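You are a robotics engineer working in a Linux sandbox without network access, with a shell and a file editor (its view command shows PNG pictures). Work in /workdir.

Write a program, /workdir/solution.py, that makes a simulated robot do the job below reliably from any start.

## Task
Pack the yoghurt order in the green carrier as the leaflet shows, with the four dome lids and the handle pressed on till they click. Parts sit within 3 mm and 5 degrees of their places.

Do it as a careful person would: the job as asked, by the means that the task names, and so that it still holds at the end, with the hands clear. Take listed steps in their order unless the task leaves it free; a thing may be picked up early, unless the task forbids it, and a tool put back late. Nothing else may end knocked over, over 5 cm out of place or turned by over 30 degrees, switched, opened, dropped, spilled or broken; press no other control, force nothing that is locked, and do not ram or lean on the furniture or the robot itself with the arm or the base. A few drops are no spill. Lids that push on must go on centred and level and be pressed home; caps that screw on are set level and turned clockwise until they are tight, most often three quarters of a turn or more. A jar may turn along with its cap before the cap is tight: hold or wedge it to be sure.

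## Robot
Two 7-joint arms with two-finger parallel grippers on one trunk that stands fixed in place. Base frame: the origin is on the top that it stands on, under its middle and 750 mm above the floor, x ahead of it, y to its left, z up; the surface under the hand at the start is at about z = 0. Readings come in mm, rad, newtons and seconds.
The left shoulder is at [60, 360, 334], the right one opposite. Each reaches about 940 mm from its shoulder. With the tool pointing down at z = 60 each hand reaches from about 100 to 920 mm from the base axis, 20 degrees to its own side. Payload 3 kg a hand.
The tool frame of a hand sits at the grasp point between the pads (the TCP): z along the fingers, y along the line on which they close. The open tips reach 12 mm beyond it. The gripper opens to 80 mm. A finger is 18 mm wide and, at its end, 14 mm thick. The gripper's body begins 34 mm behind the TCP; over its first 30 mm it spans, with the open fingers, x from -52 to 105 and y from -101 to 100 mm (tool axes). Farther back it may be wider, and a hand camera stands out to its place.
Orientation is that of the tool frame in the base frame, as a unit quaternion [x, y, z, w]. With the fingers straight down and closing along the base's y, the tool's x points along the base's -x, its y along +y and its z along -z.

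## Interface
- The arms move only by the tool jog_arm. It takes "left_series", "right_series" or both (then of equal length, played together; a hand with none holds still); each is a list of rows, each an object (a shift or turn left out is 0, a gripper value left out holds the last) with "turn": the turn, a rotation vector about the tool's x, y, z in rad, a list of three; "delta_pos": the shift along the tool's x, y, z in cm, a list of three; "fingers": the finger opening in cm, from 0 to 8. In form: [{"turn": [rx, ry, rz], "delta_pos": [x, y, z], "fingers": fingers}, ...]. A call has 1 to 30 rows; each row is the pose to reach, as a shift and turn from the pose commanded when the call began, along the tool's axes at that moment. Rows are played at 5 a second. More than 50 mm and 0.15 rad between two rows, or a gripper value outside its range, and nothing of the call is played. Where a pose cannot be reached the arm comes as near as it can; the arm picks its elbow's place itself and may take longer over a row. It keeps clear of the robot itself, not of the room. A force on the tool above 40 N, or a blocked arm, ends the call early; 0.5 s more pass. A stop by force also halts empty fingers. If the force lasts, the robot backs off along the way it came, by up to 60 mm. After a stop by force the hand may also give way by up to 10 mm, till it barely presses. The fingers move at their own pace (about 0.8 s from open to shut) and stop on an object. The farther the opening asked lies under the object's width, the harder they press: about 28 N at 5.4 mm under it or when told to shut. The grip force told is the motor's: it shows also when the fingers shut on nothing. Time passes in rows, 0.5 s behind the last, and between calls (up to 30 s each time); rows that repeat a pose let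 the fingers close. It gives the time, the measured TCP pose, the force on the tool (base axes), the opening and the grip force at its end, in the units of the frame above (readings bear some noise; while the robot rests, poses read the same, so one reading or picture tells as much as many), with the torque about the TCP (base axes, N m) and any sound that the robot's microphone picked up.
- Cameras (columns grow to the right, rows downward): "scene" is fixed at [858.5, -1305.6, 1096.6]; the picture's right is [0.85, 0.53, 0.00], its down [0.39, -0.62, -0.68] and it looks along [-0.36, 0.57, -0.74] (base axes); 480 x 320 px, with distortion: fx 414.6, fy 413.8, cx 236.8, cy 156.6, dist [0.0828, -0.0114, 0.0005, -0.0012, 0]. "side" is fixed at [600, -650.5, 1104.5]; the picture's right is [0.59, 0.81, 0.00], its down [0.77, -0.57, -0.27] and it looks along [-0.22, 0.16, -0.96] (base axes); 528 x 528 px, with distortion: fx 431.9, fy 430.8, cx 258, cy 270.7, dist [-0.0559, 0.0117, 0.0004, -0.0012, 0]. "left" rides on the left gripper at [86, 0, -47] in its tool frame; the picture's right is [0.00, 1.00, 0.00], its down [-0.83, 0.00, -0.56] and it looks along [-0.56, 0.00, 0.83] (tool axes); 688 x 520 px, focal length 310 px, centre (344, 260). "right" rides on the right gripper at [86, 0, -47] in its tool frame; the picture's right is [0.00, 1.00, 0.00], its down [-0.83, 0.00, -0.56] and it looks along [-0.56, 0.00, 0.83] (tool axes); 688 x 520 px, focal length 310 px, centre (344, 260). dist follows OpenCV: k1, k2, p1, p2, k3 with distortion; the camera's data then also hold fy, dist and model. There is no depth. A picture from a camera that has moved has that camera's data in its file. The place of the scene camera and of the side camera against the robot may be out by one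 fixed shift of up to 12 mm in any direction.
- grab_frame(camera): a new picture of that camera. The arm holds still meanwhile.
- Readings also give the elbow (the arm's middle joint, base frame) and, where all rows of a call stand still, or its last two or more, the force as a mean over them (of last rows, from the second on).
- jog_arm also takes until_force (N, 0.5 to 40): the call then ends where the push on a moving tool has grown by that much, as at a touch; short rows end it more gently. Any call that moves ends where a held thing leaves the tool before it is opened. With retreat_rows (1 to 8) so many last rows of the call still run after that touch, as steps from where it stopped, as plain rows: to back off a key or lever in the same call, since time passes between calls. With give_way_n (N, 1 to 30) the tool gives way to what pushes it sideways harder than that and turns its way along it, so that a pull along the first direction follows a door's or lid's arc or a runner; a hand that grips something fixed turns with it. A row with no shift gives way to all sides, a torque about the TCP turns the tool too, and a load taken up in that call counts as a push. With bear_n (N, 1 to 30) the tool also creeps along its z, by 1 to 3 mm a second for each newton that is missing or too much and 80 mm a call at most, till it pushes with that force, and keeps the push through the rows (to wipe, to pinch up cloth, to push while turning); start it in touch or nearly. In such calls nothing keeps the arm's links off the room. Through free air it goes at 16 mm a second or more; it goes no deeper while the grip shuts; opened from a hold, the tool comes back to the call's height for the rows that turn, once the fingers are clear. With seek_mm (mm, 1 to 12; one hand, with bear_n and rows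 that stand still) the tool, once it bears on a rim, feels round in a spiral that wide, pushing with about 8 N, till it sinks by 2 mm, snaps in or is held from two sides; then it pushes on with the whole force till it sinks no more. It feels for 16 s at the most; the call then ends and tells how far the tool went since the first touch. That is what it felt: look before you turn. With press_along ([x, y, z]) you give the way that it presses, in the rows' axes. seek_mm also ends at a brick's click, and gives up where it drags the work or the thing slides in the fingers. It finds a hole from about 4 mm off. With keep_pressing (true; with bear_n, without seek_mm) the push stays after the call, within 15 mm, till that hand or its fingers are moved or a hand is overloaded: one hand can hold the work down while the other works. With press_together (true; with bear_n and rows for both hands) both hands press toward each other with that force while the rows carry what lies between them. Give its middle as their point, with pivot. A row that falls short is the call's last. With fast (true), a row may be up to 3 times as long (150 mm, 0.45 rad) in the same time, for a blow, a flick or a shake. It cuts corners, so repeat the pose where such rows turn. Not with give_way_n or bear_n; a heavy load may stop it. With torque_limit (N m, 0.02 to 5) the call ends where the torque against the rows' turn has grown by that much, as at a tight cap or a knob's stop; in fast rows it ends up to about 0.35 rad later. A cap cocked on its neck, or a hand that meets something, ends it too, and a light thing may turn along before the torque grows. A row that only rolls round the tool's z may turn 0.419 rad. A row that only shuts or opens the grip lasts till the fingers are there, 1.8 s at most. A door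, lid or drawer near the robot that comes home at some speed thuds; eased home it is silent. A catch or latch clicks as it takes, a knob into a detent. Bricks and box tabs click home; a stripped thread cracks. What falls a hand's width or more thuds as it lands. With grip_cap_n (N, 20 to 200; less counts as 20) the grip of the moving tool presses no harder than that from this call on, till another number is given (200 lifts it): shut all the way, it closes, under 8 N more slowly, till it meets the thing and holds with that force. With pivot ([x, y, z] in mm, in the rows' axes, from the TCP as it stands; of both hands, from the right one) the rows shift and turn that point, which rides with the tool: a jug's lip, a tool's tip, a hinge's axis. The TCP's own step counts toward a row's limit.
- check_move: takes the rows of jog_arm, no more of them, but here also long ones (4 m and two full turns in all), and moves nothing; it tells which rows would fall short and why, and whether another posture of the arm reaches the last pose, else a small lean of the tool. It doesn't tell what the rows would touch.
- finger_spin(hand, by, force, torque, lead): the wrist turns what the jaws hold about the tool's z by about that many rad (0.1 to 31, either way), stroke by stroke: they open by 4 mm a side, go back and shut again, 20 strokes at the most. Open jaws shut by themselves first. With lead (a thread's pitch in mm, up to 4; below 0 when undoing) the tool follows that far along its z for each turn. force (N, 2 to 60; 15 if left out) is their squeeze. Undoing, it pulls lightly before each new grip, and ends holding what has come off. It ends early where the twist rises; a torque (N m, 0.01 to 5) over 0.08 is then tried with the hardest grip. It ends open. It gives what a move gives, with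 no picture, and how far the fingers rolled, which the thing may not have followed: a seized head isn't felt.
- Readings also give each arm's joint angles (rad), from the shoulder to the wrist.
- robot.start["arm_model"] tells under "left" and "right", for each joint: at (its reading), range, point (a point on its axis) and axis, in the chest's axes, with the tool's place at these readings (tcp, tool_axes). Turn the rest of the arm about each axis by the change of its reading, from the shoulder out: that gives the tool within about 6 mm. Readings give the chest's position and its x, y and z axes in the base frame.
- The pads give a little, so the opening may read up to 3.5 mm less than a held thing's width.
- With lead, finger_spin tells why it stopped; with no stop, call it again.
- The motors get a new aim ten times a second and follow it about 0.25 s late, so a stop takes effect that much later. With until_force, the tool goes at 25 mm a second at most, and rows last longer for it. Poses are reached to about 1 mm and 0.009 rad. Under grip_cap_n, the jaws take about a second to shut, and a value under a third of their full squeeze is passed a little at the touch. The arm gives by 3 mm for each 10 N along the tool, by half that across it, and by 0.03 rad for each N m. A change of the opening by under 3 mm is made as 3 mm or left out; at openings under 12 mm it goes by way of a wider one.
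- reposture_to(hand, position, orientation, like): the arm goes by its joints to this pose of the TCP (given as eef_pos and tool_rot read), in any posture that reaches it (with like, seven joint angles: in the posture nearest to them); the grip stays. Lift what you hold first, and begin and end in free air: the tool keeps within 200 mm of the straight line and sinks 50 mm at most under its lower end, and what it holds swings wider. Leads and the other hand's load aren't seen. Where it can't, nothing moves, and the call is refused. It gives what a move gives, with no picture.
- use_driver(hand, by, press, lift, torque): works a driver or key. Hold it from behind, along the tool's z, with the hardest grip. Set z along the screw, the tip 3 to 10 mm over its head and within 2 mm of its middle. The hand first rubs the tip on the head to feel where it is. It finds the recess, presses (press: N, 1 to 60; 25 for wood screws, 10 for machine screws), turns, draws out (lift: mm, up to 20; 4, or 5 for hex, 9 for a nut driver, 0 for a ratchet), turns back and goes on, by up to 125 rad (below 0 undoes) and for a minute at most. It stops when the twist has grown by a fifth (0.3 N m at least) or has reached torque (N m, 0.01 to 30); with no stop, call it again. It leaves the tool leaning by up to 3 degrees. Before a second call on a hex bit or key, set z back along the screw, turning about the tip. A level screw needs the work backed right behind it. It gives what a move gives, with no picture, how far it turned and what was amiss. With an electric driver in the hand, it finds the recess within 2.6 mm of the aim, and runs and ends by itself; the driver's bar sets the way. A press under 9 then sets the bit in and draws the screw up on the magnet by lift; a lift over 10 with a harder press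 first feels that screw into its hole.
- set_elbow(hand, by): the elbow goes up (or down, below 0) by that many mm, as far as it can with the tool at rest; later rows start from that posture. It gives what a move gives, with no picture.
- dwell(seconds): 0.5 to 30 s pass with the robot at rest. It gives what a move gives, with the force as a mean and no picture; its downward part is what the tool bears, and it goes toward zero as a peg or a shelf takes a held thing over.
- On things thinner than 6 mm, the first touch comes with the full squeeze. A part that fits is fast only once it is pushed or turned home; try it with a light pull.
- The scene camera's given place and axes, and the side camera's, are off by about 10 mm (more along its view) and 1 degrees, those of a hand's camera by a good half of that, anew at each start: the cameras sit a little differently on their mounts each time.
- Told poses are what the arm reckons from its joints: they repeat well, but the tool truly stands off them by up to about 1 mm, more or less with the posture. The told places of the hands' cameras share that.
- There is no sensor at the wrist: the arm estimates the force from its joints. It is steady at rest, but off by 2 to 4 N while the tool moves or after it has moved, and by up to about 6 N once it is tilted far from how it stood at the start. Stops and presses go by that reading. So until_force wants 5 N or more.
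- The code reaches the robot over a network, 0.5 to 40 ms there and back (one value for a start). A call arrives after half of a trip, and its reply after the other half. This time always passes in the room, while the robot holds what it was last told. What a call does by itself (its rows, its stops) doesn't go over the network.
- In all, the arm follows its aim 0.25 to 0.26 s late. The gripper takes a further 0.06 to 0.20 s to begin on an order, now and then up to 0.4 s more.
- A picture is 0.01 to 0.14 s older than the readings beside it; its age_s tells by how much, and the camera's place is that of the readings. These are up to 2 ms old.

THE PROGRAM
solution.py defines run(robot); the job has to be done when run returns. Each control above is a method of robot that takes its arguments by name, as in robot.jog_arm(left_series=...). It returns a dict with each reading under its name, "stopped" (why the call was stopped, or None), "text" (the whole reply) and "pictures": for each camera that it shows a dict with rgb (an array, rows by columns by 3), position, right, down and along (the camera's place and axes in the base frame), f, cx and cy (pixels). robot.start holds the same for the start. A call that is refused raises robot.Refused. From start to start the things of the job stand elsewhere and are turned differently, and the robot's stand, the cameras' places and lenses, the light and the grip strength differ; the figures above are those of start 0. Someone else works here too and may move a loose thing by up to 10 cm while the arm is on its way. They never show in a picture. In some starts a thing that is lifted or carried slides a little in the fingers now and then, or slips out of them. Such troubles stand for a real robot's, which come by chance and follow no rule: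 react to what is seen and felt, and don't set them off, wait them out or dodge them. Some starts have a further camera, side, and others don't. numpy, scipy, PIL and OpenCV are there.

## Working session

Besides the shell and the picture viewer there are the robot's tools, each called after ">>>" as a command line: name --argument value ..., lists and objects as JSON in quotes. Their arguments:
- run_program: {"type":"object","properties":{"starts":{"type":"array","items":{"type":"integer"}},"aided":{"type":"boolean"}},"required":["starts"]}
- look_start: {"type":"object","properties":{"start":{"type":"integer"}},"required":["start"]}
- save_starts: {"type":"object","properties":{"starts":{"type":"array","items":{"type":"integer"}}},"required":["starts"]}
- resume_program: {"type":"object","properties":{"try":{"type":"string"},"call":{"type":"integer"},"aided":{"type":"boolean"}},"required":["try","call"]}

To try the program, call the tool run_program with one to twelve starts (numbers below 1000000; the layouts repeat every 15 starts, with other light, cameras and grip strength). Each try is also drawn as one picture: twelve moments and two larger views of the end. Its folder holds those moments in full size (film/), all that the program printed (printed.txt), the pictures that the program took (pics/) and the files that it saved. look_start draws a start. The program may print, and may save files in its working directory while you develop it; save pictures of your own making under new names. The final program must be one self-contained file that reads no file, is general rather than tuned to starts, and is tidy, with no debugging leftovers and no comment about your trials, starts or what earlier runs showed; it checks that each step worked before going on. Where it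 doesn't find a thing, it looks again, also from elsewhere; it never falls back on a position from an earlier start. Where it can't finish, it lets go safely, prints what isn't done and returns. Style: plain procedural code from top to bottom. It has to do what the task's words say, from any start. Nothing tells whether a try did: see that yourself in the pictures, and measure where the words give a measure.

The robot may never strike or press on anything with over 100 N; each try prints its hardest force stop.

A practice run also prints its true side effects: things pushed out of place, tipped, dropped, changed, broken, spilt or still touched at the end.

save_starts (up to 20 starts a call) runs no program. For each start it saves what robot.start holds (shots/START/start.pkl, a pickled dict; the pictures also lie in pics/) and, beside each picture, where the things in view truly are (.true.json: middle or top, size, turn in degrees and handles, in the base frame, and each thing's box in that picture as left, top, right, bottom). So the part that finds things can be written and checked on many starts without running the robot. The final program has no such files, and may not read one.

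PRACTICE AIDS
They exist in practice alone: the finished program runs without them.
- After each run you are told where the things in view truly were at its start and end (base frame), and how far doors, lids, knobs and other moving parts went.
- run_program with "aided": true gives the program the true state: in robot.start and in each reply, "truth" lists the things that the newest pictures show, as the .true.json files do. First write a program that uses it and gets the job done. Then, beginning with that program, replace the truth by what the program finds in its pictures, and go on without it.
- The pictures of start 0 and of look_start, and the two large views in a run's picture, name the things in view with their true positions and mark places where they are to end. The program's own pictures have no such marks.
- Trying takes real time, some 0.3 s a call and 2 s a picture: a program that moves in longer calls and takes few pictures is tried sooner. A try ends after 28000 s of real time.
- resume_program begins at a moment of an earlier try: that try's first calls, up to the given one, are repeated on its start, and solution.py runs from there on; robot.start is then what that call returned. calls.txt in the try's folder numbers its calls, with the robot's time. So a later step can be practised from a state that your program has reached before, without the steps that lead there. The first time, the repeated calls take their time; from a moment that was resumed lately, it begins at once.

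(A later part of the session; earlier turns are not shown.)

```bash
cd /workdir; ls -la . src dev data; cat src/a_head.py src/b_geo.py src/c_arm.py src/d_move.py
```

```text
.:
total 68
drwxr-xr-x  9 agent agent  4096 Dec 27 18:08 .
drwxr-xr-x 22 root  root   4096 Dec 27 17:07 ..
drwxr-xr-x  2 agent agent  4096 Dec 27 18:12 data
drwxr-xr-x  2 agent agent  4096 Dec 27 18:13 dev
drwxr-xr-x  2 agent agent  4096 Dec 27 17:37 pics
drwxr-xr-x 20 agent agent  4096 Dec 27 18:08 runs
drwxr-xr-x 17 agent agent  4096 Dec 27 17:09 shots
-rw-r--r--  1 agent agent 14887 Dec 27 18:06 solution.py
drwxr-xr-x  2 agent agent  4096 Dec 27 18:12 src
drwxr-xr-x  3 agent agent  4096 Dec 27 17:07 start0
-rw-r--r--  1 agent agent 14939 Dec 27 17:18 truth_all.txt

data:
total 205396
drwxr-xr-x 2 agent agent     4096 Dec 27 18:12 .
drwxr-xr-x 9 agent agent     4096 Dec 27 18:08 ..
-rw-r--r-- 1 agent agent     5564 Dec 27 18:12 cal.pkl
-rw-r--r-- 1 agent agent 14017294 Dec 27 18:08 s0.pkl
-rw-r--r-- 1 agent agent 14017289 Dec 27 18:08 s1.pkl
-rw-r--r-- 1 agent agent 14017300 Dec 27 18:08 s10.pkl
-rw-r--r-- 1 agent agent 14017254 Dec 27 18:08 s11.pkl
-rw-r--r-- 1 agent agent 14017278 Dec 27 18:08 s12.pkl
-rw-r--r-- 1 agent agent 14017274 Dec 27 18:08 s13.pkl
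-rw-r--r-- 1 agent agent 14017329 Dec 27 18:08 s14.pkl
-rw-r--r-- 1 agent agent 14017304 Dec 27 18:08 s2.pkl
-rw-r--r-- 1 agent agent 14017315 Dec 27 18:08 s3.pkl
-rw-r--r-- 1 agent agent 14017355 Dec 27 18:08 s4.pkl
-rw-r--r-- 1 agent agent 14017304 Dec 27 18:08 s5.pkl
-rw-r--r-- 1 agent agent 14017270 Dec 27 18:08 s6.pkl
-rw-r--r-- 1 agent agent 14017240 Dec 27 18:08 s7.pkl
-rw-r--r-- 1 agent agent 14017308 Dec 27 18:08 s8.pkl
-rw-r--r-- 1 agent agent 14017262 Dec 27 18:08 s9.pkl

dev:
total 116
drwxr-xr-x 2 agent agent 4096 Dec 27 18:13 .
drwxr-xr-x 9 agent agent 4096 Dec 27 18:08 ..
-rw-r--r-- 1 agent agent 3513 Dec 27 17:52 base0.py
-rw-r--r-- 1 agent agent  404 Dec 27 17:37 cal0.pkl
-rw-r--r-- 1 agent agent 3796 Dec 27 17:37 cal0.py
-rw-r--r-- 1 agent agent  428 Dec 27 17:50 cal1.pkl
-rw-r--r-- 1 agent agent 2719 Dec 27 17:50 cal1.py
-rw-r--r-- 1 agent agent  678 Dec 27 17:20 e1.py
-rw-r--r-- 1 agent agent  921 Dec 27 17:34 e2.py
-rw-r--r-- 1 agent agent 2183 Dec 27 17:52 e3.py
-rw-r--r-- 1 agent agent 2249 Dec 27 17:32 ik.py
-rw-r--r-- 1 agent agent 1664 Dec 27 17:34 ik0.py
-rw-r--r-- 1 agent agent 1363 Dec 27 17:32 kin.py
-rw-r--r-- 1 agent agent  762 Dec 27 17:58 map.py
-rw-r--r-- 1 agent agent  531 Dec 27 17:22 mont.py
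-rw-r--r-- 1 agent agent 1609 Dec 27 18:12 off.py
-rw-r--r-- 1 agent agent  140 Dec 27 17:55 pk.py
-rw-r--r-- 1 agent agent 2623 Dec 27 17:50 prof.py
-rw-r--r-- 1 agent agent 1052 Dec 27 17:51 rack.py
-rw-r--r-- 1 agent agent  651 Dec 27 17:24 rect.py
-rw-r--r-- 1 agent agent  588 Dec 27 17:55 side.py
-rw-r--r-- 1 agent agent 1642 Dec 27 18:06 survey.py
-rw-r--r-- 1 agent agent  556 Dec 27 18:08 sv.py
-rw-r--r-- 1 agent agent 1202 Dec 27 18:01 t1.py
-rw-r--r-- 1 agent agent  973 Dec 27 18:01 t2.py
-rw-r--r-- 1 agent agent 1332 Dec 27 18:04 t3.py
-rw-r--r-- 1 agent agent  499 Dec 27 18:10 t4.py
-rw-r--r-- 1 agent agent  692 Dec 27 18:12 t5.py
-rw-r--r-- 1 agent agent 1665 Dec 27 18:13 t6.py

src:
total 56
drwxr-xr-x 2 agent agent 4096 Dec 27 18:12 .
drwxr-xr-x 9 agent agent 4096 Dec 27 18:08 ..
-rw-r--r-- 1 agent agent  407 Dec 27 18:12 a_head.py
-rw-r--r-- 1 agent agent 1774 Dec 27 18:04 b_geo.py
-rw-r--r-- 1 agent agent 8610 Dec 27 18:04 c_arm.py
-rw-r--r-- 1 agent agent 2466 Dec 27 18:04 d_move.py
-rw-r--r-- 1 agent agent 6223 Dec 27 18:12 e_shape.py
-rw-r--r-- 1 agent agent 8173 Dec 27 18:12 f_fit.py
-rw-r--r-- 1 agent agent 5758 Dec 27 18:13 g_find.py
"""Packs the yoghurt order with the right arm, guided by the camera on its hand.

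Lengths are in mm. A pose is a 4 x 4 matrix in the base frame. A part's own frame sits in the
middle of its foot with z up. All that is known of the robot and the table is kept in one
dict, `world`.
"""
import cv2
import numpy as np
from scipy.spatial import ConvexHull, cKDTree
from scipy.spatial.transform import Rotation

# ---------------------------------------------------------------- poses

X, Y, Z = 0, 1, 2


def shift(x=0.0, y=0.0, z=0.0):
    pose = np.zeros(np.broadcast(x, y, z).shape + (4, 4)) + np.eye(4)
    pose[..., X, 3], pose[..., Y, 3], pose[..., Z, 3] = x, y, z
    return pose


def turn(axis, angle):
    i, j = (axis + 1) % 3, (axis + 2) % 3
    pose = np.zeros(np.shape(angle) + (4, 4)) + np.eye(4)
    pose[..., i, i] = pose[..., j, j] = np.cos(angle)
    pose[..., j, i], pose[..., i, j] = np.sin(angle), -np.sin(angle)
    return pose


def stepped(pose, step, pivot=None):
    """The pose shifted by step[:3] and turned about a pivot by the rotation vector step[3:]."""
    pivot = pose[:3, 3] if pivot is None else pivot
    move = shift(*(pivot + step[:3]))
    move[:3, :3] = Rotation.from_rotvec(step[3:]).as_matrix()
    return move @ shift(*-pivot) @ pose


def between(start, end):
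    """The shift and rotation vector that lead from one pose to another, in the first's axes."""
    move = np.linalg.inv(start) @ end
    return move[:3, 3], Rotation.from_matrix(move[:3, :3]).as_rotvec()


def carried(pose, points):
    return points @ np.swapaxes(pose[..., :3, :3], -1, -2) + pose[..., None, :3, 3]


def norm(vectors):
    return np.sqrt((vectors * vectors).sum(-1))


def tilt(pose):
    return np.degrees(np.arccos(np.clip(pose[..., Z, Z], -1, 1)))


def grid(*axes):
    return np.stack(np.meshgrid(*axes, indexing="ij"), -1).reshape(-1, len(axes))


def span(low, high, step):
    return np.linspace(low, high, int(np.ceil((high - low) / step)) + 1)


def pointing_down(yaw, lean):
    """Tool axes. At yaw 0 the camera is on the robot's side; a lean raises the camera's side."""
    return turn(Z, np.radians(yaw)) @ turn(Y, np.pi + np.radians(lean))


# ---------------------------------------------------------------- the arm and its clearance

SHOULDER = np.array([60.0, -360.0, 334.0])
JOINT_LOW = np.array([-2.862, -1.728, -2.862, 0.105, -2.862, -0.576, -3.648])
JOINT_HIGH = np.array([2.862, 1.728, 2.862, 3.037, 2.862, 3.124, 2.077])
WRIST_ROLLS = np.linspace(-3.5, 1.95, 130)
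ELBOW_LIMIT = -105.0  # least x of the upper arm and elbow: a wall stands behind the robot
CAMERA = np.array([[0, -0.827, -0.562, 85.8], [1, 0, 0, 0], [0, -0.562, 0.827, -47.4], [0, 0, 0, 1]])


def arm_frames(joints):
    """Frames of the upper arm, the elbow, the wrist and the tool."""
    q = np.moveaxis(joints, -1, 0)
    upper = shift(*SHOULDER) @ turn(Z, q[0]) @ turn(Y, q[1]) @ turn(Z, q[2])
    elbow = upper @ shift(82.5, 0, 316) @ turn(Y, q[3])
    wrist = elbow @ shift(-82.5, 0, 384) @ turn(Z, q[4]) @ turn(Y, q[5])
    return upper, elbow, wrist, wrist @ shift(-88, 0, 207) @ turn(Z, q[6])


def postures(tool):
    """Joint angles that reach a tool pose, four for each wrist roll; NaN where there are none."""
    wrist = tool[..., None, :, :] @ turn(Z, -WRIST_ROLLS) @ shift(88, 0, -207)
    axes, reach = wrist[..., :3, :3], wrist[..., :3, 3] - SHOULDER
    seen = np.einsum("...ij,...i->...j", axes, reach)
    upper, fore = np.hypot(82.5, 316), np.hypot(82.5, 384)
    found = []
    with np.errstate(invalid="ignore", divide="ignore"):
        inner = np.arccos((upper ** 2 + fore ** 2 - norm(reach) ** 2) / (2 * upper * fore))
        q4 = np.pi + np.arctan(82.5 / 316) + np.arctan(82.5 / 384) - inner
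        across = 82.5 * np.cos(q4) - 316 * np.sin(q4) - 82.5
        along = 82.5 * np.sin(q4) + 316 * np.cos(q4) + 384
        for side in (1, -1):
            swing = np.arccos(along / np.hypot(seen[..., X], seen[..., Z]))
            q6 = (np.arctan2(-seen[..., X], seen[..., Z]) + side * swing + 2) % (2 * np.pi) - 2
            ahead = np.cos(q6) * seen[..., X] + np.sin(q6) * seen[..., Z]
            q5 = -np.arctan2(seen[..., Y] / across, ahead / across)
            m = axes @ (turn(Y, -q6) @ turn(Z, -q5) @ turn(Y, -q4))[..., :3, :3]
            for s in (1, -1):
                q1 = np.arctan2(s * m[..., Y, Z], s * m[..., X, Z])
                q3 = np.arctan2(s * m[..., Z, Y], -s * m[..., Z, X])
                q2 = s * np.arccos(m[..., Z, Z])
                found.append(np.stack([q1, q2, q3, q4, q5, q6, WRIST_ROLLS + 0 * q4], -1))
    return np.concatenate(found, -2)


def joint_room(joints):
    return np.nan_to_num(np.minimum(joints - JOINT_LOW, JOINT_HIGH - joints), nan=-1.0)


def arm_room(world, joints):
    """How far the arm's links stay from the wall, the table, the things and the robot itself."""
    upper, elbow, wrist, tool = arm_frames(joints)
    wall = np.minimum(carried(upper, np.array([[0, 0, 316.0]]))[..., 0, X], elbow[..., X, 3])
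    moving = np.concatenate([
        carried(elbow, np.array([[-82.5, 0, 200], [-82.5, 0, 290]])),
        carried(wrist, np.array([[0, 0, 0], [-88, 0, -25], [-88, 0, 60.0]])),
        carried(tool, np.array([[0, 65, -68], [0, -65, -68], [85, 0, -72], [0, 0, -15.0]]))], -2)
    radii = np.array([62, 70, 62, 52, 55, 42, 42, 32, 35])
    posts = np.array([[60, -360, z] for z in (40, 110, 180, 260, 334)]
                     + [[0, 0, z] for z in range(40, 800, 60)], float)
    links = carried(upper, np.array([[0, 0, 90], [0, 0, 180.0]]))
    own = np.minimum(norm(moving[..., None, :] - posts).min(-1) - 76,
                     norm(moving[..., 2:, None, :] - links[..., None, :, :]).min((-1, -2))[..., None] - 50)
    things = world["tree"].query(moving[..., :5, :])[0] - radii[:5]
    table = moving[..., :5, Z] - radii[:5] - world["floor"]
    return np.minimum.reduce([wall - ELBOW_LIMIT + 10, (own - radii).min(-1), things.min(-1), table.min(-1)])


def hand_boxes(gap):
    """The hand as boxes in the tool frame, each from its low to its high corner; fingers first."""
    g = gap / 2
    finger = np.array([[[-9, g, -7], [9, g + 14, 12]], [[-10, g + 2, -16], [10, g + 19, -7]],
                       [[-11, g + 6, -36], [11, g + 27, -16]]])
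    body = np.array([[[-22, -96, -50], [22, 96, -34]], [[-29, -103, -105], [29, 103, -44]],
                     [[-53, -19, -105], [-28, 19, -44]], [[28, -24, -105], [106, 24, -46]]])
    return np.concatenate([finger, finger * [1, -1, 1], body])


def box_corners(boxes):
    picks = grid([0, 1], [0, 1], [0, 1])
    return boxes[:, picks, [X, Y, Z]]


def hand_room(tools, boxes, cloud, floor):
    """For each tool pose, how far the boxes stay from the points of a cloud and from the floor."""
    middles, halves = boxes.mean(1), np.abs(boxes[:, 1] - boxes[:, 0]) / 2
    corners = box_corners(boxes).reshape(-1, 3)
    low, high = corners.min(0) - 30, corners.max(0) + 30
    room = []
    for tool in tools.reshape(-1, 4, 4):
        points = (cloud - tool[:3, 3]) @ tool[:3, :3]
        points = points[((points > low) & (points < high)).all(1)]
        beyond = np.abs(points[:, None] - middles) - halves
        gaps = norm(np.maximum(beyond, 0)) + np.minimum(beyond.max(-1), 0)
        room.append(min(gaps.min(initial=30), carried(tool, corners)[:, Z].min() - floor))
    return np.reshape(room, tools.shape[:-2])


def best_posture(world, tools, near):
    """A posture at the first tool pose from which the others can be reached, and its cost."""
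    joints = postures(tools)
    room = joint_room(joints)
    margin = np.minimum(room[0].min(-1), room[:, :, 3:].min((0, 2)))
    usable = np.flatnonzero(margin > 0.05)
    if len(usable) == 0:
        return None, np.inf
    joints, margin = joints[:, usable], margin[usable]
    clear = arm_room(world, joints).min(0)
    cost = (40 * np.maximum(0.25 - margin, 0) ** 2 / 0.25 + np.maximum(50 - clear, 0) / 20
            + np.abs(joints[0]) @ [0.1, 0, 0.35, 0, 0.5, 0, 0] + np.abs(joints[0] - near).sum(-1) / 10)
    cost[clear < 10] = np.inf
    return joints[0, np.argmin(cost)], cost.min()


def way_is_clear(world, start, end, room):
    """Whether the arm can go straight from one posture to another, the tool staying fairly level."""
    share = np.linspace(0, 1, int(np.abs(end - start).max() / 0.06) + 3)[:, None]
    joints = start + share * (end - start)
    tools = arm_frames(joints)[3]
    path = tools[:, :3, 3]
    leans = 180 - tilt(tools)
    if (norm(path - path[0] - share * (path[-1] - path[0])).max() > 130
            or path[:, Z].min() < min(path[0, Z], path[-1, Z]) - 35
            or leans.max() > max(leans[0], leans[-1], 40) + 10):
        return False
    ease = np.minimum(norm(path - path[0]) / 8 + room[0], norm(path - path[-1]) / 8 + room[1])
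    arm = arm_room(world, joints)
    return ((arm >= min(arm[0], arm[-1], 20) - 5).all()
            and (hand_room(tools, moving_boxes(world), world["cloud"], world["floor"]) >= np.minimum(ease, 15)).all())


def find_way(world, goal):
    """Postures to pass through to the goal posture, or None."""
    start = np.array(world["reading"]["right_joint angles"])
    ends = arm_frames(np.array([start, goal]))[3]
    first, last = hand_room(ends, moving_boxes(world), world["cloud"], world["floor"]) - 3
    if way_is_clear(world, start, goal, (first, last)):
        return [goal]
    from_start, to_goal = [], []
    for attempt in range(400):
        via = random_posture(world, start, goal, 0.3 + attempt / 100)
        if via is None:
            continue
        if way_is_clear(world, start, via, (first, 15)):
            if way_is_clear(world, via, goal, (15, last)):
                return [via, goal]
            from_start.append(via)
            for other in to_goal[:6]:
                if way_is_clear(world, via, other, (15, 15)):
                    return [via, other, goal]
        elif way_is_clear(world, via, goal, (15, last)):
            to_goal.append(via)
            for other in from_start[:6]:
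                if way_is_clear(world, other, via, (15, 15)):
                    return [other, via, goal]
    return None


def random_posture(world, start, goal, spread):
    """A posture somewhere above the way between two others."""
    random = world["random"]
    middle = start + random.uniform(0, 1) * (goal - start)
    tool = arm_frames(middle)[3]
    tool[Z, 3] = max(arm_frames(np.array([start, goal]))[3][:, Z, 3].min(), tool[Z, 3])
    lift = [40, 0, 70, 0, 0, 0] + random.normal(0, [50, 50, 40, 0.15, 0.15, 0.3])
    joints = postures(stepped(tool, spread * lift + [0, 0, 25, 0, 0, 0]))
    joints = joints[joint_room(joints).min(-1) > 0.06]
    if len(joints) == 0:
        return None
    return joints[np.argmin(norm(joints - middle))]


# ---------------------------------------------------------------- moving


def note(world, reply):
    """Keeps a reply's readings, and tells whether its move ran to the end."""
    world["reading"] = reply
    world["clicks"] += "snap" in str(reply.get("heard", ""))
    shift_off, turn_off = between(world["aim"], tool_pose(world))
    if reply["stopped"] or norm(shift_off) > 2.5 or norm(turn_off) > 0.025:
        world["aim"] = tool_pose(world)
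        return False
    return True


def tool_pose(world, hand="right"):
    pose = shift(*world["reading"][hand + "_eef_pos"])
    pose[:3, :3] = Rotation.from_quat(world["reading"][hand + "_tool_rot"]).as_matrix()
    return pose


def finger_gap(world):
    return world["reading"]["right_finger_gap"]


def straight_rows(start, end, step):
    move, spin = between(start, end)
    count = int(min(max(norm(move) / step, norm(spin) / 0.12), 29)) + 1
    return [{"delta_pos": list(move * i / count / 10), "turn": list(spin * i / count)}
            for i in range(1, count + 1)]


def glide(world, target, step=25, **options):
    """Moves the tool along a straight line, and tells whether it got there."""
    rows = straight_rows(world["aim"], target, step)
    world["aim"] = target
    return note(world, world["robot"].jog_arm(right_series=rows, **options))


def set_fingers(world, gap, force=20):
    rows = [{"fingers": gap / 10}] * 2
    note(world, world["robot"].jog_arm(right_series=rows, grip_cap_n=force))


def travel(world, goal):
    """Takes the arm through free air to a posture, and tells whether it got there."""
    way = find_way(world, goal)
    for joints in way or []:
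        tool = arm_frames(joints)[3]
        try:
            reply = world["robot"].reposture_to(
                hand="right", position=list(tool[:3, 3]), like=list(joints),
                orientation=list(Rotation.from_matrix(tool[:3, :3]).as_quat()))
        except world["robot"].Refused:
            return False
        world["aim"] = tool
        if not note(world, reply):
            return False
    return way is not None


def park_left_arm(world):
    """Takes the left hand up and away to its own side."""
    for place in (None, (500, 350)):
        start = tool_pose(world, "left")
        end = start.copy()
        end[:3, 3] = *(place or start[:2, 3]), 350
        note(world, world["robot"].jog_arm(left_series=straight_rows(start, end, 40)))
    return tool_pose(world, "left")[Y, 3] > 250
```

```bash
cd /workdir; cat src/e_shape.py src/f_fit.py src/g_find.py
```

```text
# ---------------------------------------------------------------- shapes of the things

MAT_TOP = 8.0

# Round parts: the outline as (radius, height) from foot to top, and the circles that show as edges.
PROFILES = {
    "pot": [(21, 0), (27, 57), (29, 57), (29, 60)],
    "berry": [(23.5, 0), (23.5, 7), (28.5, 7), (28.5, 9), (25, 9), (25, 21.6)],
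    "lid": [(31.5, 0), (31.5, 7), (28.5, 10), (28.2, 22.5)],
    "honey": [(17, 0), (17, 35), (16.4, 35), (16.4, 45)],
}
RINGS = {
    "pot": [(21, 0), (24.5, 33), (26.6, 53), (29, 57), (29, 60), (26, 60)],
    "berry": [(28.5, 7), (28.5, 9), (25, 21.6)],
    "lid": [(31.5, 0), (31.5, 7), (28.2, 7), (28.2, 22.5)],
    "honey": [(17, 0), (17, 35), (16.4, 44), (14, 45)],
}
PROFILES["granola"], RINGS["granola"] = PROFILES["berry"], RINGS["berry"]

# Flat parts stand in their x-z plane: thickness, and outlines that run with the part on their left.
BOWL = np.radians(np.linspace(-69, 249, 19))
PLATES = {
    "spoon": (2.0, [np.vstack([[4.25, 0], np.c_[12 * np.cos(BOWL), 82 + 18 * np.sin(BOWL)], [-4.25, 0]])]),
    "handle": (4.0, [np.array([[30, 0], [30, 26], [50, 26], [50, 130], [40, 140], [-40, 140],
                               [-50, 130], [-50, 26], [-30, 26], [-30, 0.0]]),
                     np.array([[36, 100], [-36, 100], [-36, 122], [36, 122.0]])]),
}

# Blocks: length, width, height, and their openings as (x, y, radius) or (x, y, half length, half width).
POT_POCKETS = [(45 * i, 45 * j) for i in (1, -1) for j in (1, -1)]
HONEY_POCKETS = [(101, 0), (-101, 0)]
SPOON_SLOTS = [(101 * i, 55 * j) for i in (1, -1) for j in (1, -1)]
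RACK_SPOONS = [(x, -30) for x in (-75, -25, 25, 75)]
BLOCKS = {
    "carrier": (250, 170, 34, [(*p, 25.1) for p in POT_POCKETS] + [(*p, 17.7) for p in HONEY_POCKETS]
                + [(*p, 5.3, 1.7) for p in SPOON_SLOTS] + [(0, 0, 30.4, 2.25)]),
    "rack": (200, 96, 30, []),
}
CHAMFER = 1.6


def height(kind):
    if kind in PROFILES:
        return PROFILES[kind][-1][1]
    return BLOCKS[kind][2] if kind in BLOCKS else PLATES[kind][1][0][:, 1].max()


def centre(thing):
    return (thing["pose"] @ [0, 0, height(thing["kind"]) / 2, 1])[:3]


def circle(x, y, z, radius, count):
    """Points on a level circle, and its direction at each."""
    a = np.arange(count) * 2 * np.pi / count
    return (np.c_[x + radius * np.cos(a), y + radius * np.sin(a), z + 0 * a], np.c_[-np.sin(a), np.cos(a), 0 * a])


def line(start, end, step):
    count = max(round(norm(end - start) / step), 1)
    share = (np.arange(count)[:, None] + 0.5) / count
    return start + share * (end - start), (end - start) / norm(end - start) + 0 * share


def joined(pieces):
    return tuple(np.concatenate(column) for column in zip(*pieces))


def polygon(corners, step):
    return joined([line(a, b, step) for a, b in zip(corners, np.roll(corners, -1, 0))])


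def rectangle(x, y, z, a, b, step):
    return polygon(np.array([[x + a, y + b, z], [x - a, y + b, z], [x - a, y - b, z], [x + a, y - b, z]], float), step)


def edges(kind, eye):
    """Points on the edges that show from an eye, and the edges' directions; all in the thing's frame."""
    if kind in BLOCKS:
        length, width, top, openings = BLOCKS[kind]
        return joined([rectangle(0, 0, top, length / 2, width / 2, 8)] + [
            circle(x, y, top - CHAMFER, size[0], 24) if len(size) == 1 else rectangle(x, y, top - CHAMFER, *size, 5)
            for x, y, *size in openings])
    if kind in PLATES:
        thickness, outlines = PLATES[kind]
        points, ways = joined([polygon(np.insert(o, Y, 0, 1), 3 if kind == "spoon" else 6) for o in outlines])
        side_shows = np.sign((np.cross([0, 1, 0], ways) * (eye - points)).sum(1))
        points[:, Y] = -side_shows * np.sign(eye[Y]) * thickness / 2
        return points, ways
    pieces = [circle(0, 0, z, r, 36) for r, z in RINGS[kind]]
    profile = PROFILES[kind]
    for (r0, z0), (r1, z1) in zip(profile, profile[1:]):
        reach = r0 + (r1 - r0) / max(z1 - z0, 1e-6) * (eye[Z] - z0)
        if z1 - z0 > 5 and abs(reach) < norm(eye[:2]):
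            for a in np.arctan2(eye[Y], eye[X]) + np.arccos(reach / norm(eye[:2])) * np.array([1, -1]):
                out = np.array([np.cos(a), np.sin(a), 0])
                pieces.append(line(r0 * out + [0, 0, z0], r1 * out + [0, 0, z1], 3.5))
    points, ways = joined(pieces)
    shown = faces_eye(kind, points, eye) | (kind == "lid")
    return points[shown], ways[shown]


def faces_eye(kind, points, eye):
    """Which points of a round part its own body does not hide."""
    rays = (eye - points) / norm(eye - points)[:, None]
    probes = points + np.array([1.5, 3, 6, 10, 15, 21, 28, 36, 46, 58])[:, None, None] * rays
    radii, levels = np.transpose(PROFILES[kind])
    solid = np.interp(probes[..., Z], levels, radii, left=0, right=0)
    return (norm(probes[..., :2]) > solid - 0.5).all(0)


def surface(kind):
    """Points all over a thing's surface, in its frame."""
    if kind in BLOCKS:
        length, width, top, _ = BLOCKS[kind]
        return np.vstack([grid(span(-length / 2, length / 2, 11), span(-width / 2, width / 2, 11), [top])]
                         + [rectangle(0, 0, z, length / 2, width / 2, 8)[0] for z in span(0, top, 12)])
    if kind in PLATES:
        thickness, outlines = PLATES[kind]
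        sheets = [np.insert(outlines[0] * [s, 1], Y, y, 1) for s in ((1, 0.7, 0.4, 0.1) if kind == "handle" else (1,))
                  for y in (thickness / 2, -thickness / 2)]
        return np.vstack([polygon(sheet, 6)[0] for sheet in sheets])
    radii, levels = np.transpose(PROFILES[kind])
    bands = [(np.interp(z, levels, radii), z) for z in span(0, levels[-1], 11)[1:-1]]
    tops = [(r, levels[-1]) for r in span(0, radii[-1], 11)[:-1]]
    return np.vstack([circle(0, 0, z, r, int(r) + 2)[0] for r, z in PROFILES[kind] + bands + tops])


def hull_planes(points):
    return np.unique(ConvexHull(points).equations.round(3), axis=0)


KINDS = [*PROFILES, *PLATES, *BLOCKS]
SURFACES = {kind: surface(kind) for kind in KINDS}
HULLS = {kind: hull_planes(np.vstack([circle(0, 0, z, r + 0.5, 12)[0] for r, z in PROFILES[kind]])
                           if kind in PROFILES else SURFACES[kind]) for kind in KINDS}


# ---------------------------------------------------------------- pictures, and fitting shapes to them


def make_view(picture, gap):
    """A picture of the hand camera with its edge map and the tool's pose."""
    told = shift(*picture["position"])
    told[:3, :3] = Rotation.from_matrix(np.c_[picture["right"], picture["down"], picture["along"]]).as_matrix()
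    colour = cv2.GaussianBlur(picture["rgb"].astype(np.float32), (0, 0), 0.7)
    across, down = cv2.Sobel(np.sqrt(colour + 8), -1, 1, 0), cv2.Sobel(np.sqrt(colour + 8), -1, 0, 1)
    tensor = np.dstack([(across * across).sum(2), (across * down).sum(2), (down * down).sum(2)])
    tensor /= np.percentile(tensor[..., 0] + tensor[..., 2], 35) + 0.1
    lens = picture["f"], np.array([picture["cx"], picture["cy"]]) - 0.5
    view = dict(rgb=picture["rgb"], colour=colour, tensor=tensor, lens=lens, tool=told @ np.linalg.inv(CAMERA))
    free = np.zeros(colour.shape[:2], np.uint8)
    free[4:-4, 4:-4] = 1
    for corners in box_corners(hand_boxes(gap)[:6]):
        outline = cv2.convexHull(pixels(view, carried(np.linalg.inv(CAMERA), corners)).astype(np.int32))
        cv2.fillConvexPoly(free, outline, 0)
    view["free"] = cv2.erode(free, np.ones((13, 13), np.uint8), borderValue=1)
    return view


def look(world):
    return make_view(world["robot"].grab_frame(camera="right")["pictures"]["right"], finger_gap(world))


def camera_pose(world, view):
    return view["tool"] @ world["mount"]


def pixels(view, seen):
    focal, middle = view["lens"]
    return focal * seen[..., :2] / np.maximum(seen[..., 2:], 1) + middle


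def project(world, view, points):
    return pixels(view, carried(np.linalg.inv(camera_pose(world, view)), points))


def sample(image, places, how=cv2.INTER_LINEAR):
    """An image's values at a table of pixel places; zero outside."""
    return cv2.remap(image, np.clip(places, -9, 9999).astype(np.float32), None, how)


def in_sight(world, view, points, others):
    """Which points lie in the picture and behind neither the fingers nor other things."""
    shown = sample(view["free"], project(world, view, points)[None], cv2.INTER_NEAREST)[0] > 0
    eye = camera_pose(world, view)[:3, 3]
    for other in others:
        if other["kind"] != "lid":
            planes = HULLS[other["kind"]] @ np.linalg.inv(other["pose"])
            start, rate = points @ planes[:, :3].T + planes[:, 3], (eye - points) @ planes[:, :3].T
            cut = -start / np.where(np.abs(rate) < 1e-9, 1e-9, rate)
            enters, leaves = np.where(rate < 0, cut, 0).max(1), np.where(rate >= 0, cut, 1).min(1)
            shown &= np.maximum(enters, 0) >= leaves
    return shown


def measure(world, view, thing, others, reach):
    """For each edge point in sight: the picture's edges across it, and how motions shift it.

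    The first is a table of edge strength (0 to 1) in quarter pixels, up to reach pixels to both
    sides. The second is in pixels for each step of the thing (6) and of the camera (6).
    """
    camera = camera_pose(world, view)
    points, ways = edges(thing["kind"], (np.linalg.inv(thing["pose"]) @ camera)[:3, 3])
    points, ways = carried(thing["pose"], points), ways @ thing["pose"][:3, :3].T
    shown = in_sight(world, view, points, others)
    if shown.sum() < 8:
        return np.zeros((0, 8 * reach + 1)), np.zeros((0, 12))
    points, ways = points[shown], ways[shown]
    seen = carried(np.linalg.inv(camera), points)
    places = pixels(view, seen)
    normals = (project(world, view, points + ways / 10) - places) @ [[0, 1], [-1, 0]]
    normals /= norm(normals)[:, None] + 1e-9
    offsets = np.arange(-4 * reach - 1, 4 * reach + 2) / 4
    tensor = sample(view["tensor"], places[:, None] + offsets[:, None] * normals[:, None], cv2.INTER_LANCZOS4)
    u, v = normals[:, :1], normals[:, 1:]
    energy = u * u * tensor[..., 0] + 2 * u * v * tensor[..., 1] + v * v * tensor[..., 2]
    total = np.maximum(tensor[..., 0] + tensor[..., 2], 0)
    strength = np.maximum(4 * energy - 3 * total, 0) / (total + 6) * (0.7 + 0.3 * total / (total + 150))
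    peaks = (energy[:, 1:-1] > energy[:, :-2]) & (energy[:, 1:-1] >= energy[:, 2:])
    pull = np.c_[normals, -(normals * seen[:, :2]).sum(1) / seen[:, Z]] * view["lens"][0] / seen[:, 2:]
    outside = pull @ camera[:3, :3].T
    slopes = np.c_[outside, np.cross(points - centre(thing), outside), -pull, -np.cross(seen, pull)]
    return np.minimum(strength[:, 1:-1], 1) * peaks, slopes


def smeared(table, width):
    """Each entry raised to the best of its neighbours along the row, the farther ones counting less."""
    best = table.copy()
    for step in range(1, min(int(10 * width), table.shape[1])):
        fade = np.exp(-0.5 * (step / 4 / width) ** 2)
        np.maximum(best[:, step:], fade * table[:, :-step], out=best[:, step:])
        np.maximum(best[:, :-step], fade * table[:, step:], out=best[:, :-step])
    return best


def fit(world, thing, views, spread, axes=np.eye(3), others=None, mount_spread=(0,) * 6):
    """The thing moved to where its edges best meet those in the views, with a score from 0 to 1.

    spread tells how far its pose may be off along and about the axes (mm, degrees), and
    mount_spread the same for the camera on the hand, which is corrected as well.
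    """
    others = [t for t in (world["things"] if others is None else others)
              if t is not thing and norm(centre(t) - centre(thing)) < 260]
    thing = dict(thing, score=0.0, points=0)
    basis = np.diag(np.r_[spread, mount_spread] * np.tile(np.repeat([1, np.pi / 180], 3), 2))
    basis[:3], basis[3:6] = axes @ basis[:3], axes @ basis[3:6]
    basis = basis[:, basis.any(0)]
    taken = np.zeros(basis.shape[1])
    for scale, width in ((1, 0), (0.4, 0), (0.15, 0), (0, 1.2), (0, 0.8), (0, 0.6)):
        reach = 3
        if scale:
            slopes = joined([measure(world, view, thing, others, 1) for view in views])[1] @ basis
            reach += int(min(2.5 * scale * norm(slopes).mean(), 45)) if len(slopes) else 0
        table, slopes = joined([measure(world, view, thing, others, reach) for view in views])
        if len(table) == 0:
            return thing
        if scale:
            step = coarse_step(world["random"], table, slopes @ basis, taken, scale)
        else:
            step = fine_step(table, slopes @ basis, taken, width)
        taken += step
        thing["pose"] = stepped(thing["pose"], basis[:6] @ step, centre(thing))
        world["mount"] = world["mount"] @ stepped(np.eye(4), basis[6:] @ step)
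    table = joined([measure(world, view, thing, others, 3) for view in views])[0]
    return dict(thing, score=smeared(table, 0.8)[:, 12].sum() / (len(table) + 4), points=len(table))


def coarse_step(random, table, slopes, taken, scale):
    """Tries many steps at random, closing in on the one that brings most edge points onto edges."""
    rows = random.permutation(len(table))[:260]
    table, slopes = table[rows], slopes[rows]
    middle = table.shape[1] // 2
    mean, cover = np.zeros(len(taken)), scale ** 2 * np.eye(len(taken))
    for _ in range(5):
        width = np.sqrt(((slopes @ cover) * slopes).sum(1).mean()) / 5 + 0.6
        wide = np.pad(smeared(table, min(width, 3)), ((0, 0), (1, 1)))
        steps = random.multivariate_normal(mean, 1.3 * cover + 1e-6 * np.eye(len(taken)), 700)
        columns = np.clip(4 * steps @ slopes.T + middle + 1.5, 0, wide.shape[1] - 1).astype(int)
        gain = wide[np.arange(len(wide)), columns].mean(1) - 0.006 * norm(taken + steps) ** 2
        best = steps[np.argsort(-gain)[:25]]
        mean, cover = best[:8].mean(0), np.atleast_2d(np.cov(best.T))
    return mean


def fine_step(table, slopes, taken, width):
    """A least-squares step that takes each edge point to its nearest good edge."""
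    offsets = (np.arange(table.shape[1]) - table.shape[1] // 2) / 4
    step = np.zeros(len(taken))
    for _ in range(3):
        fits = table * np.exp(-0.5 * ((offsets - (slopes @ step)[:, None]) / width) ** 2)
        weighted = slopes.T * fits.max(1)
        step = np.linalg.solve(weighted @ slopes + np.eye(len(taken)), weighted @ offsets[fits.argmax(1)] - taken)
    return step


# ---------------------------------------------------------------- finding things

CELL = 2.0
MAP_X, MAP_Y = np.arange(40, 700, CELL), np.arange(-1100, 150, CELL)


def hue_is(colour, name):
    """Which of the RGB values have a part's colour."""
    red, green, blue = np.moveaxis(colour + 4.0, -1, 0)
    if name == "green":
        return (green > 1.25 * red) & (green > 1.05 * blue)
    if name == "blue":
        return (blue > 1.45 * red) & (green > 1.22 * red)
    if name == "purple":
        return (red > 1.2 * green) & (blue > 1.15 * green)
    if name == "amber":
        return (red > 1.1 * green) & (green > 1.9 * blue)
    return (red > 1.1 * green) & (green > 1.05 * blue)


def from_above(world, views, level, feature):
    """The mean over the views of a feature of the table's map, with all taken to lie at one level."""
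    points = grid(MAP_X, MAP_Y, [level]).reshape(len(MAP_X), len(MAP_Y), 3)
    total, count = 0, 0.3
    for view in views:
        places = project(world, view, points)
        eye = camera_pose(world, view)[:3, 3]
        valid = sample(view["free"], places) * (norm(points - eye) < 1.75 * (eye[Z] - level))
        total, count = total + valid * feature(sample(view["colour"], places)), count + valid
    return total / count


def edge_directions(colour):
    """Edges as complex numbers: twice their normal's angle, with a length from 0 to 1."""
    root = np.sqrt(colour + 8)
    slope = cv2.Sobel(root, -1, 0, 1) + 1j * cv2.Sobel(root, -1, 1, 0)
    return (slope ** 2).sum(2) / ((np.abs(slope) ** 2).sum(2) + 2.5)


def peaks(score, count, apart):
    """Places and values of the highest peaks of a map."""
    score = score.astype(np.float32)
    top = score >= cv2.dilate(score, np.ones((int(2 * apart / CELL) + 1,) * 2, np.uint8))
    i, j = np.nonzero(top & (score > 1e-3))
    order = np.argsort(-score[i, j])[:count]
    return [(MAP_X[i[k]], MAP_Y[j[k]], score[i[k], j[k]]) for k in order]


def search(image, points, values, yaws, count, apart=20):
    """Poses (x, y, yaw) where a pattern of points with values best matches a map.

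    A complex map and values hold edge directions, which turn with the pattern.
    """
    half = int(norm(points[:, :2]).max() / CELL) + 5
    scores = []
    for yaw in yaws:
        cells = np.round(carried(turn(Z, yaw), points)[:, :2] / CELL).astype(int) + half
        pattern = np.zeros((2 * half + 1,) * 2, complex)
        np.add.at(pattern, tuple(cells.T), values * (np.exp(2j * yaw) if np.iscomplexobj(values) else 1))
        scores.append(sum(
            cv2.filter2D(part(image).astype(np.float32), -1, cv2.GaussianBlur(part(pattern).copy(), (0, 0), 0.9),
                         borderType=cv2.BORDER_CONSTANT) for part in (np.real, np.imag)[:1 + np.iscomplexobj(values)]))
    turned = np.take(yaws, np.argmax(scores, 0))
    return [(x, y, turned[np.searchsorted(MAP_X, x), np.searchsorted(MAP_Y, y)])
            for x, y, _ in peaks(np.max(scores, 0), count, apart)]


def directions(ways):
    return -(ways[:, X] + 1j * ways[:, Y]) ** 2


def rough_carrier(world, views):
    """The carrier, as the green top with its pockets."""
    length, width, top, openings = BLOCKS["carrier"]
    green = from_above(world, views, MAT_TOP + top, lambda colour: hue_is(colour, "green"))
    points = grid(span(-141, 141, CELL), span(-101, 101, CELL), [0])
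    values = np.where((np.abs(points[:, :2]) < [length / 2, width / 2]).all(1), 1.0, -1.0)
    for x, y, radius in openings[:6]:
        values[norm(points[:, :2] - [x, y]) < radius] = 0
    for x, y, yaw in search(green, points, values, np.radians(np.arange(0, 180, 3)), 1):
        return dict(kind="carrier", pose=shift(x, y, MAT_TOP) @ turn(Z, yaw))
    return None


def colour_share(world, thing, views):
    """How much of the part's coloured area shows that colour in the views."""
    kind = thing["kind"]
    if kind not in COLOURS:
        return 1.0
    name, circles = COLOURS[kind]
    points = np.vstack([circle(0, 0, z, r, 24)[0] for r, z in circles])
    hits = [np.zeros(3, bool)]
    for view in views:
        eye = (np.linalg.inv(thing["pose"]) @ camera_pose(world, view))[:3, 3]
        spots = carried(thing["pose"], points)
        shown = faces_eye(kind, points, eye) & in_sight(world, view, spots, [])
        hits.append(hue_is(sample(view["colour"], project(world, view, spots)[None])[0], name)[shown])
    return np.concatenate(hits).mean()


COLOURS = {"pot": ("blue", [(25.1, 37), (26.2, 48)]), "honey": ("amber", [(17.1, 8), (17.1, 27)]),
           "berry": ("purple", [(12, 21.7), (21, 21.7)]), "granola": ("brown", [(12, 21.7), (21, 21.7)])}


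def views_of(world, views, point, most=6):
    """The views that show a point best."""
    seeing = [v for v in views if in_sight(world, v, point + np.array([[0, 0, 0], [20, 20, 0], [-20, -20, 0]]), []).all()]
    return sorted(seeing, key=lambda v: norm(camera_pose(world, v)[:3, 3] - point))[:most]


def standing_guesses(world, views, kind):
    radius, top = PROFILES[kind][-1]
    points, ways = circle(0, 0, 0, radius, 90)
    image = from_above(world, views, top + MAT_TOP - 2, edge_directions)
    return [shift(x, y, MAT_TOP - 2) for x, y, _ in search(image, points, directions(ways), [0.0], 22)]


def lying_guesses(world, views, kind):
    level = {"pot": 32, "honey": 20}[kind]
    image = from_above(world, views, level, lambda colour: hue_is(colour, COLOURS[kind][0]))
    offset = {"pot": 43, "honey": 18}[kind]
    return [[shift(x, y, level) @ turn(Z, yaw) @ turn(Y, np.radians(lean)) @ shift(z=-offset)
             for yaw in np.arange(8) * np.pi / 4 for lean in {"pot": (50, 80), "honey": (90,)}[kind]]
            for x, y, share in peaks(cv2.GaussianBlur(image, (0, 0), 4), 8, 40) if share > 0.15]
```

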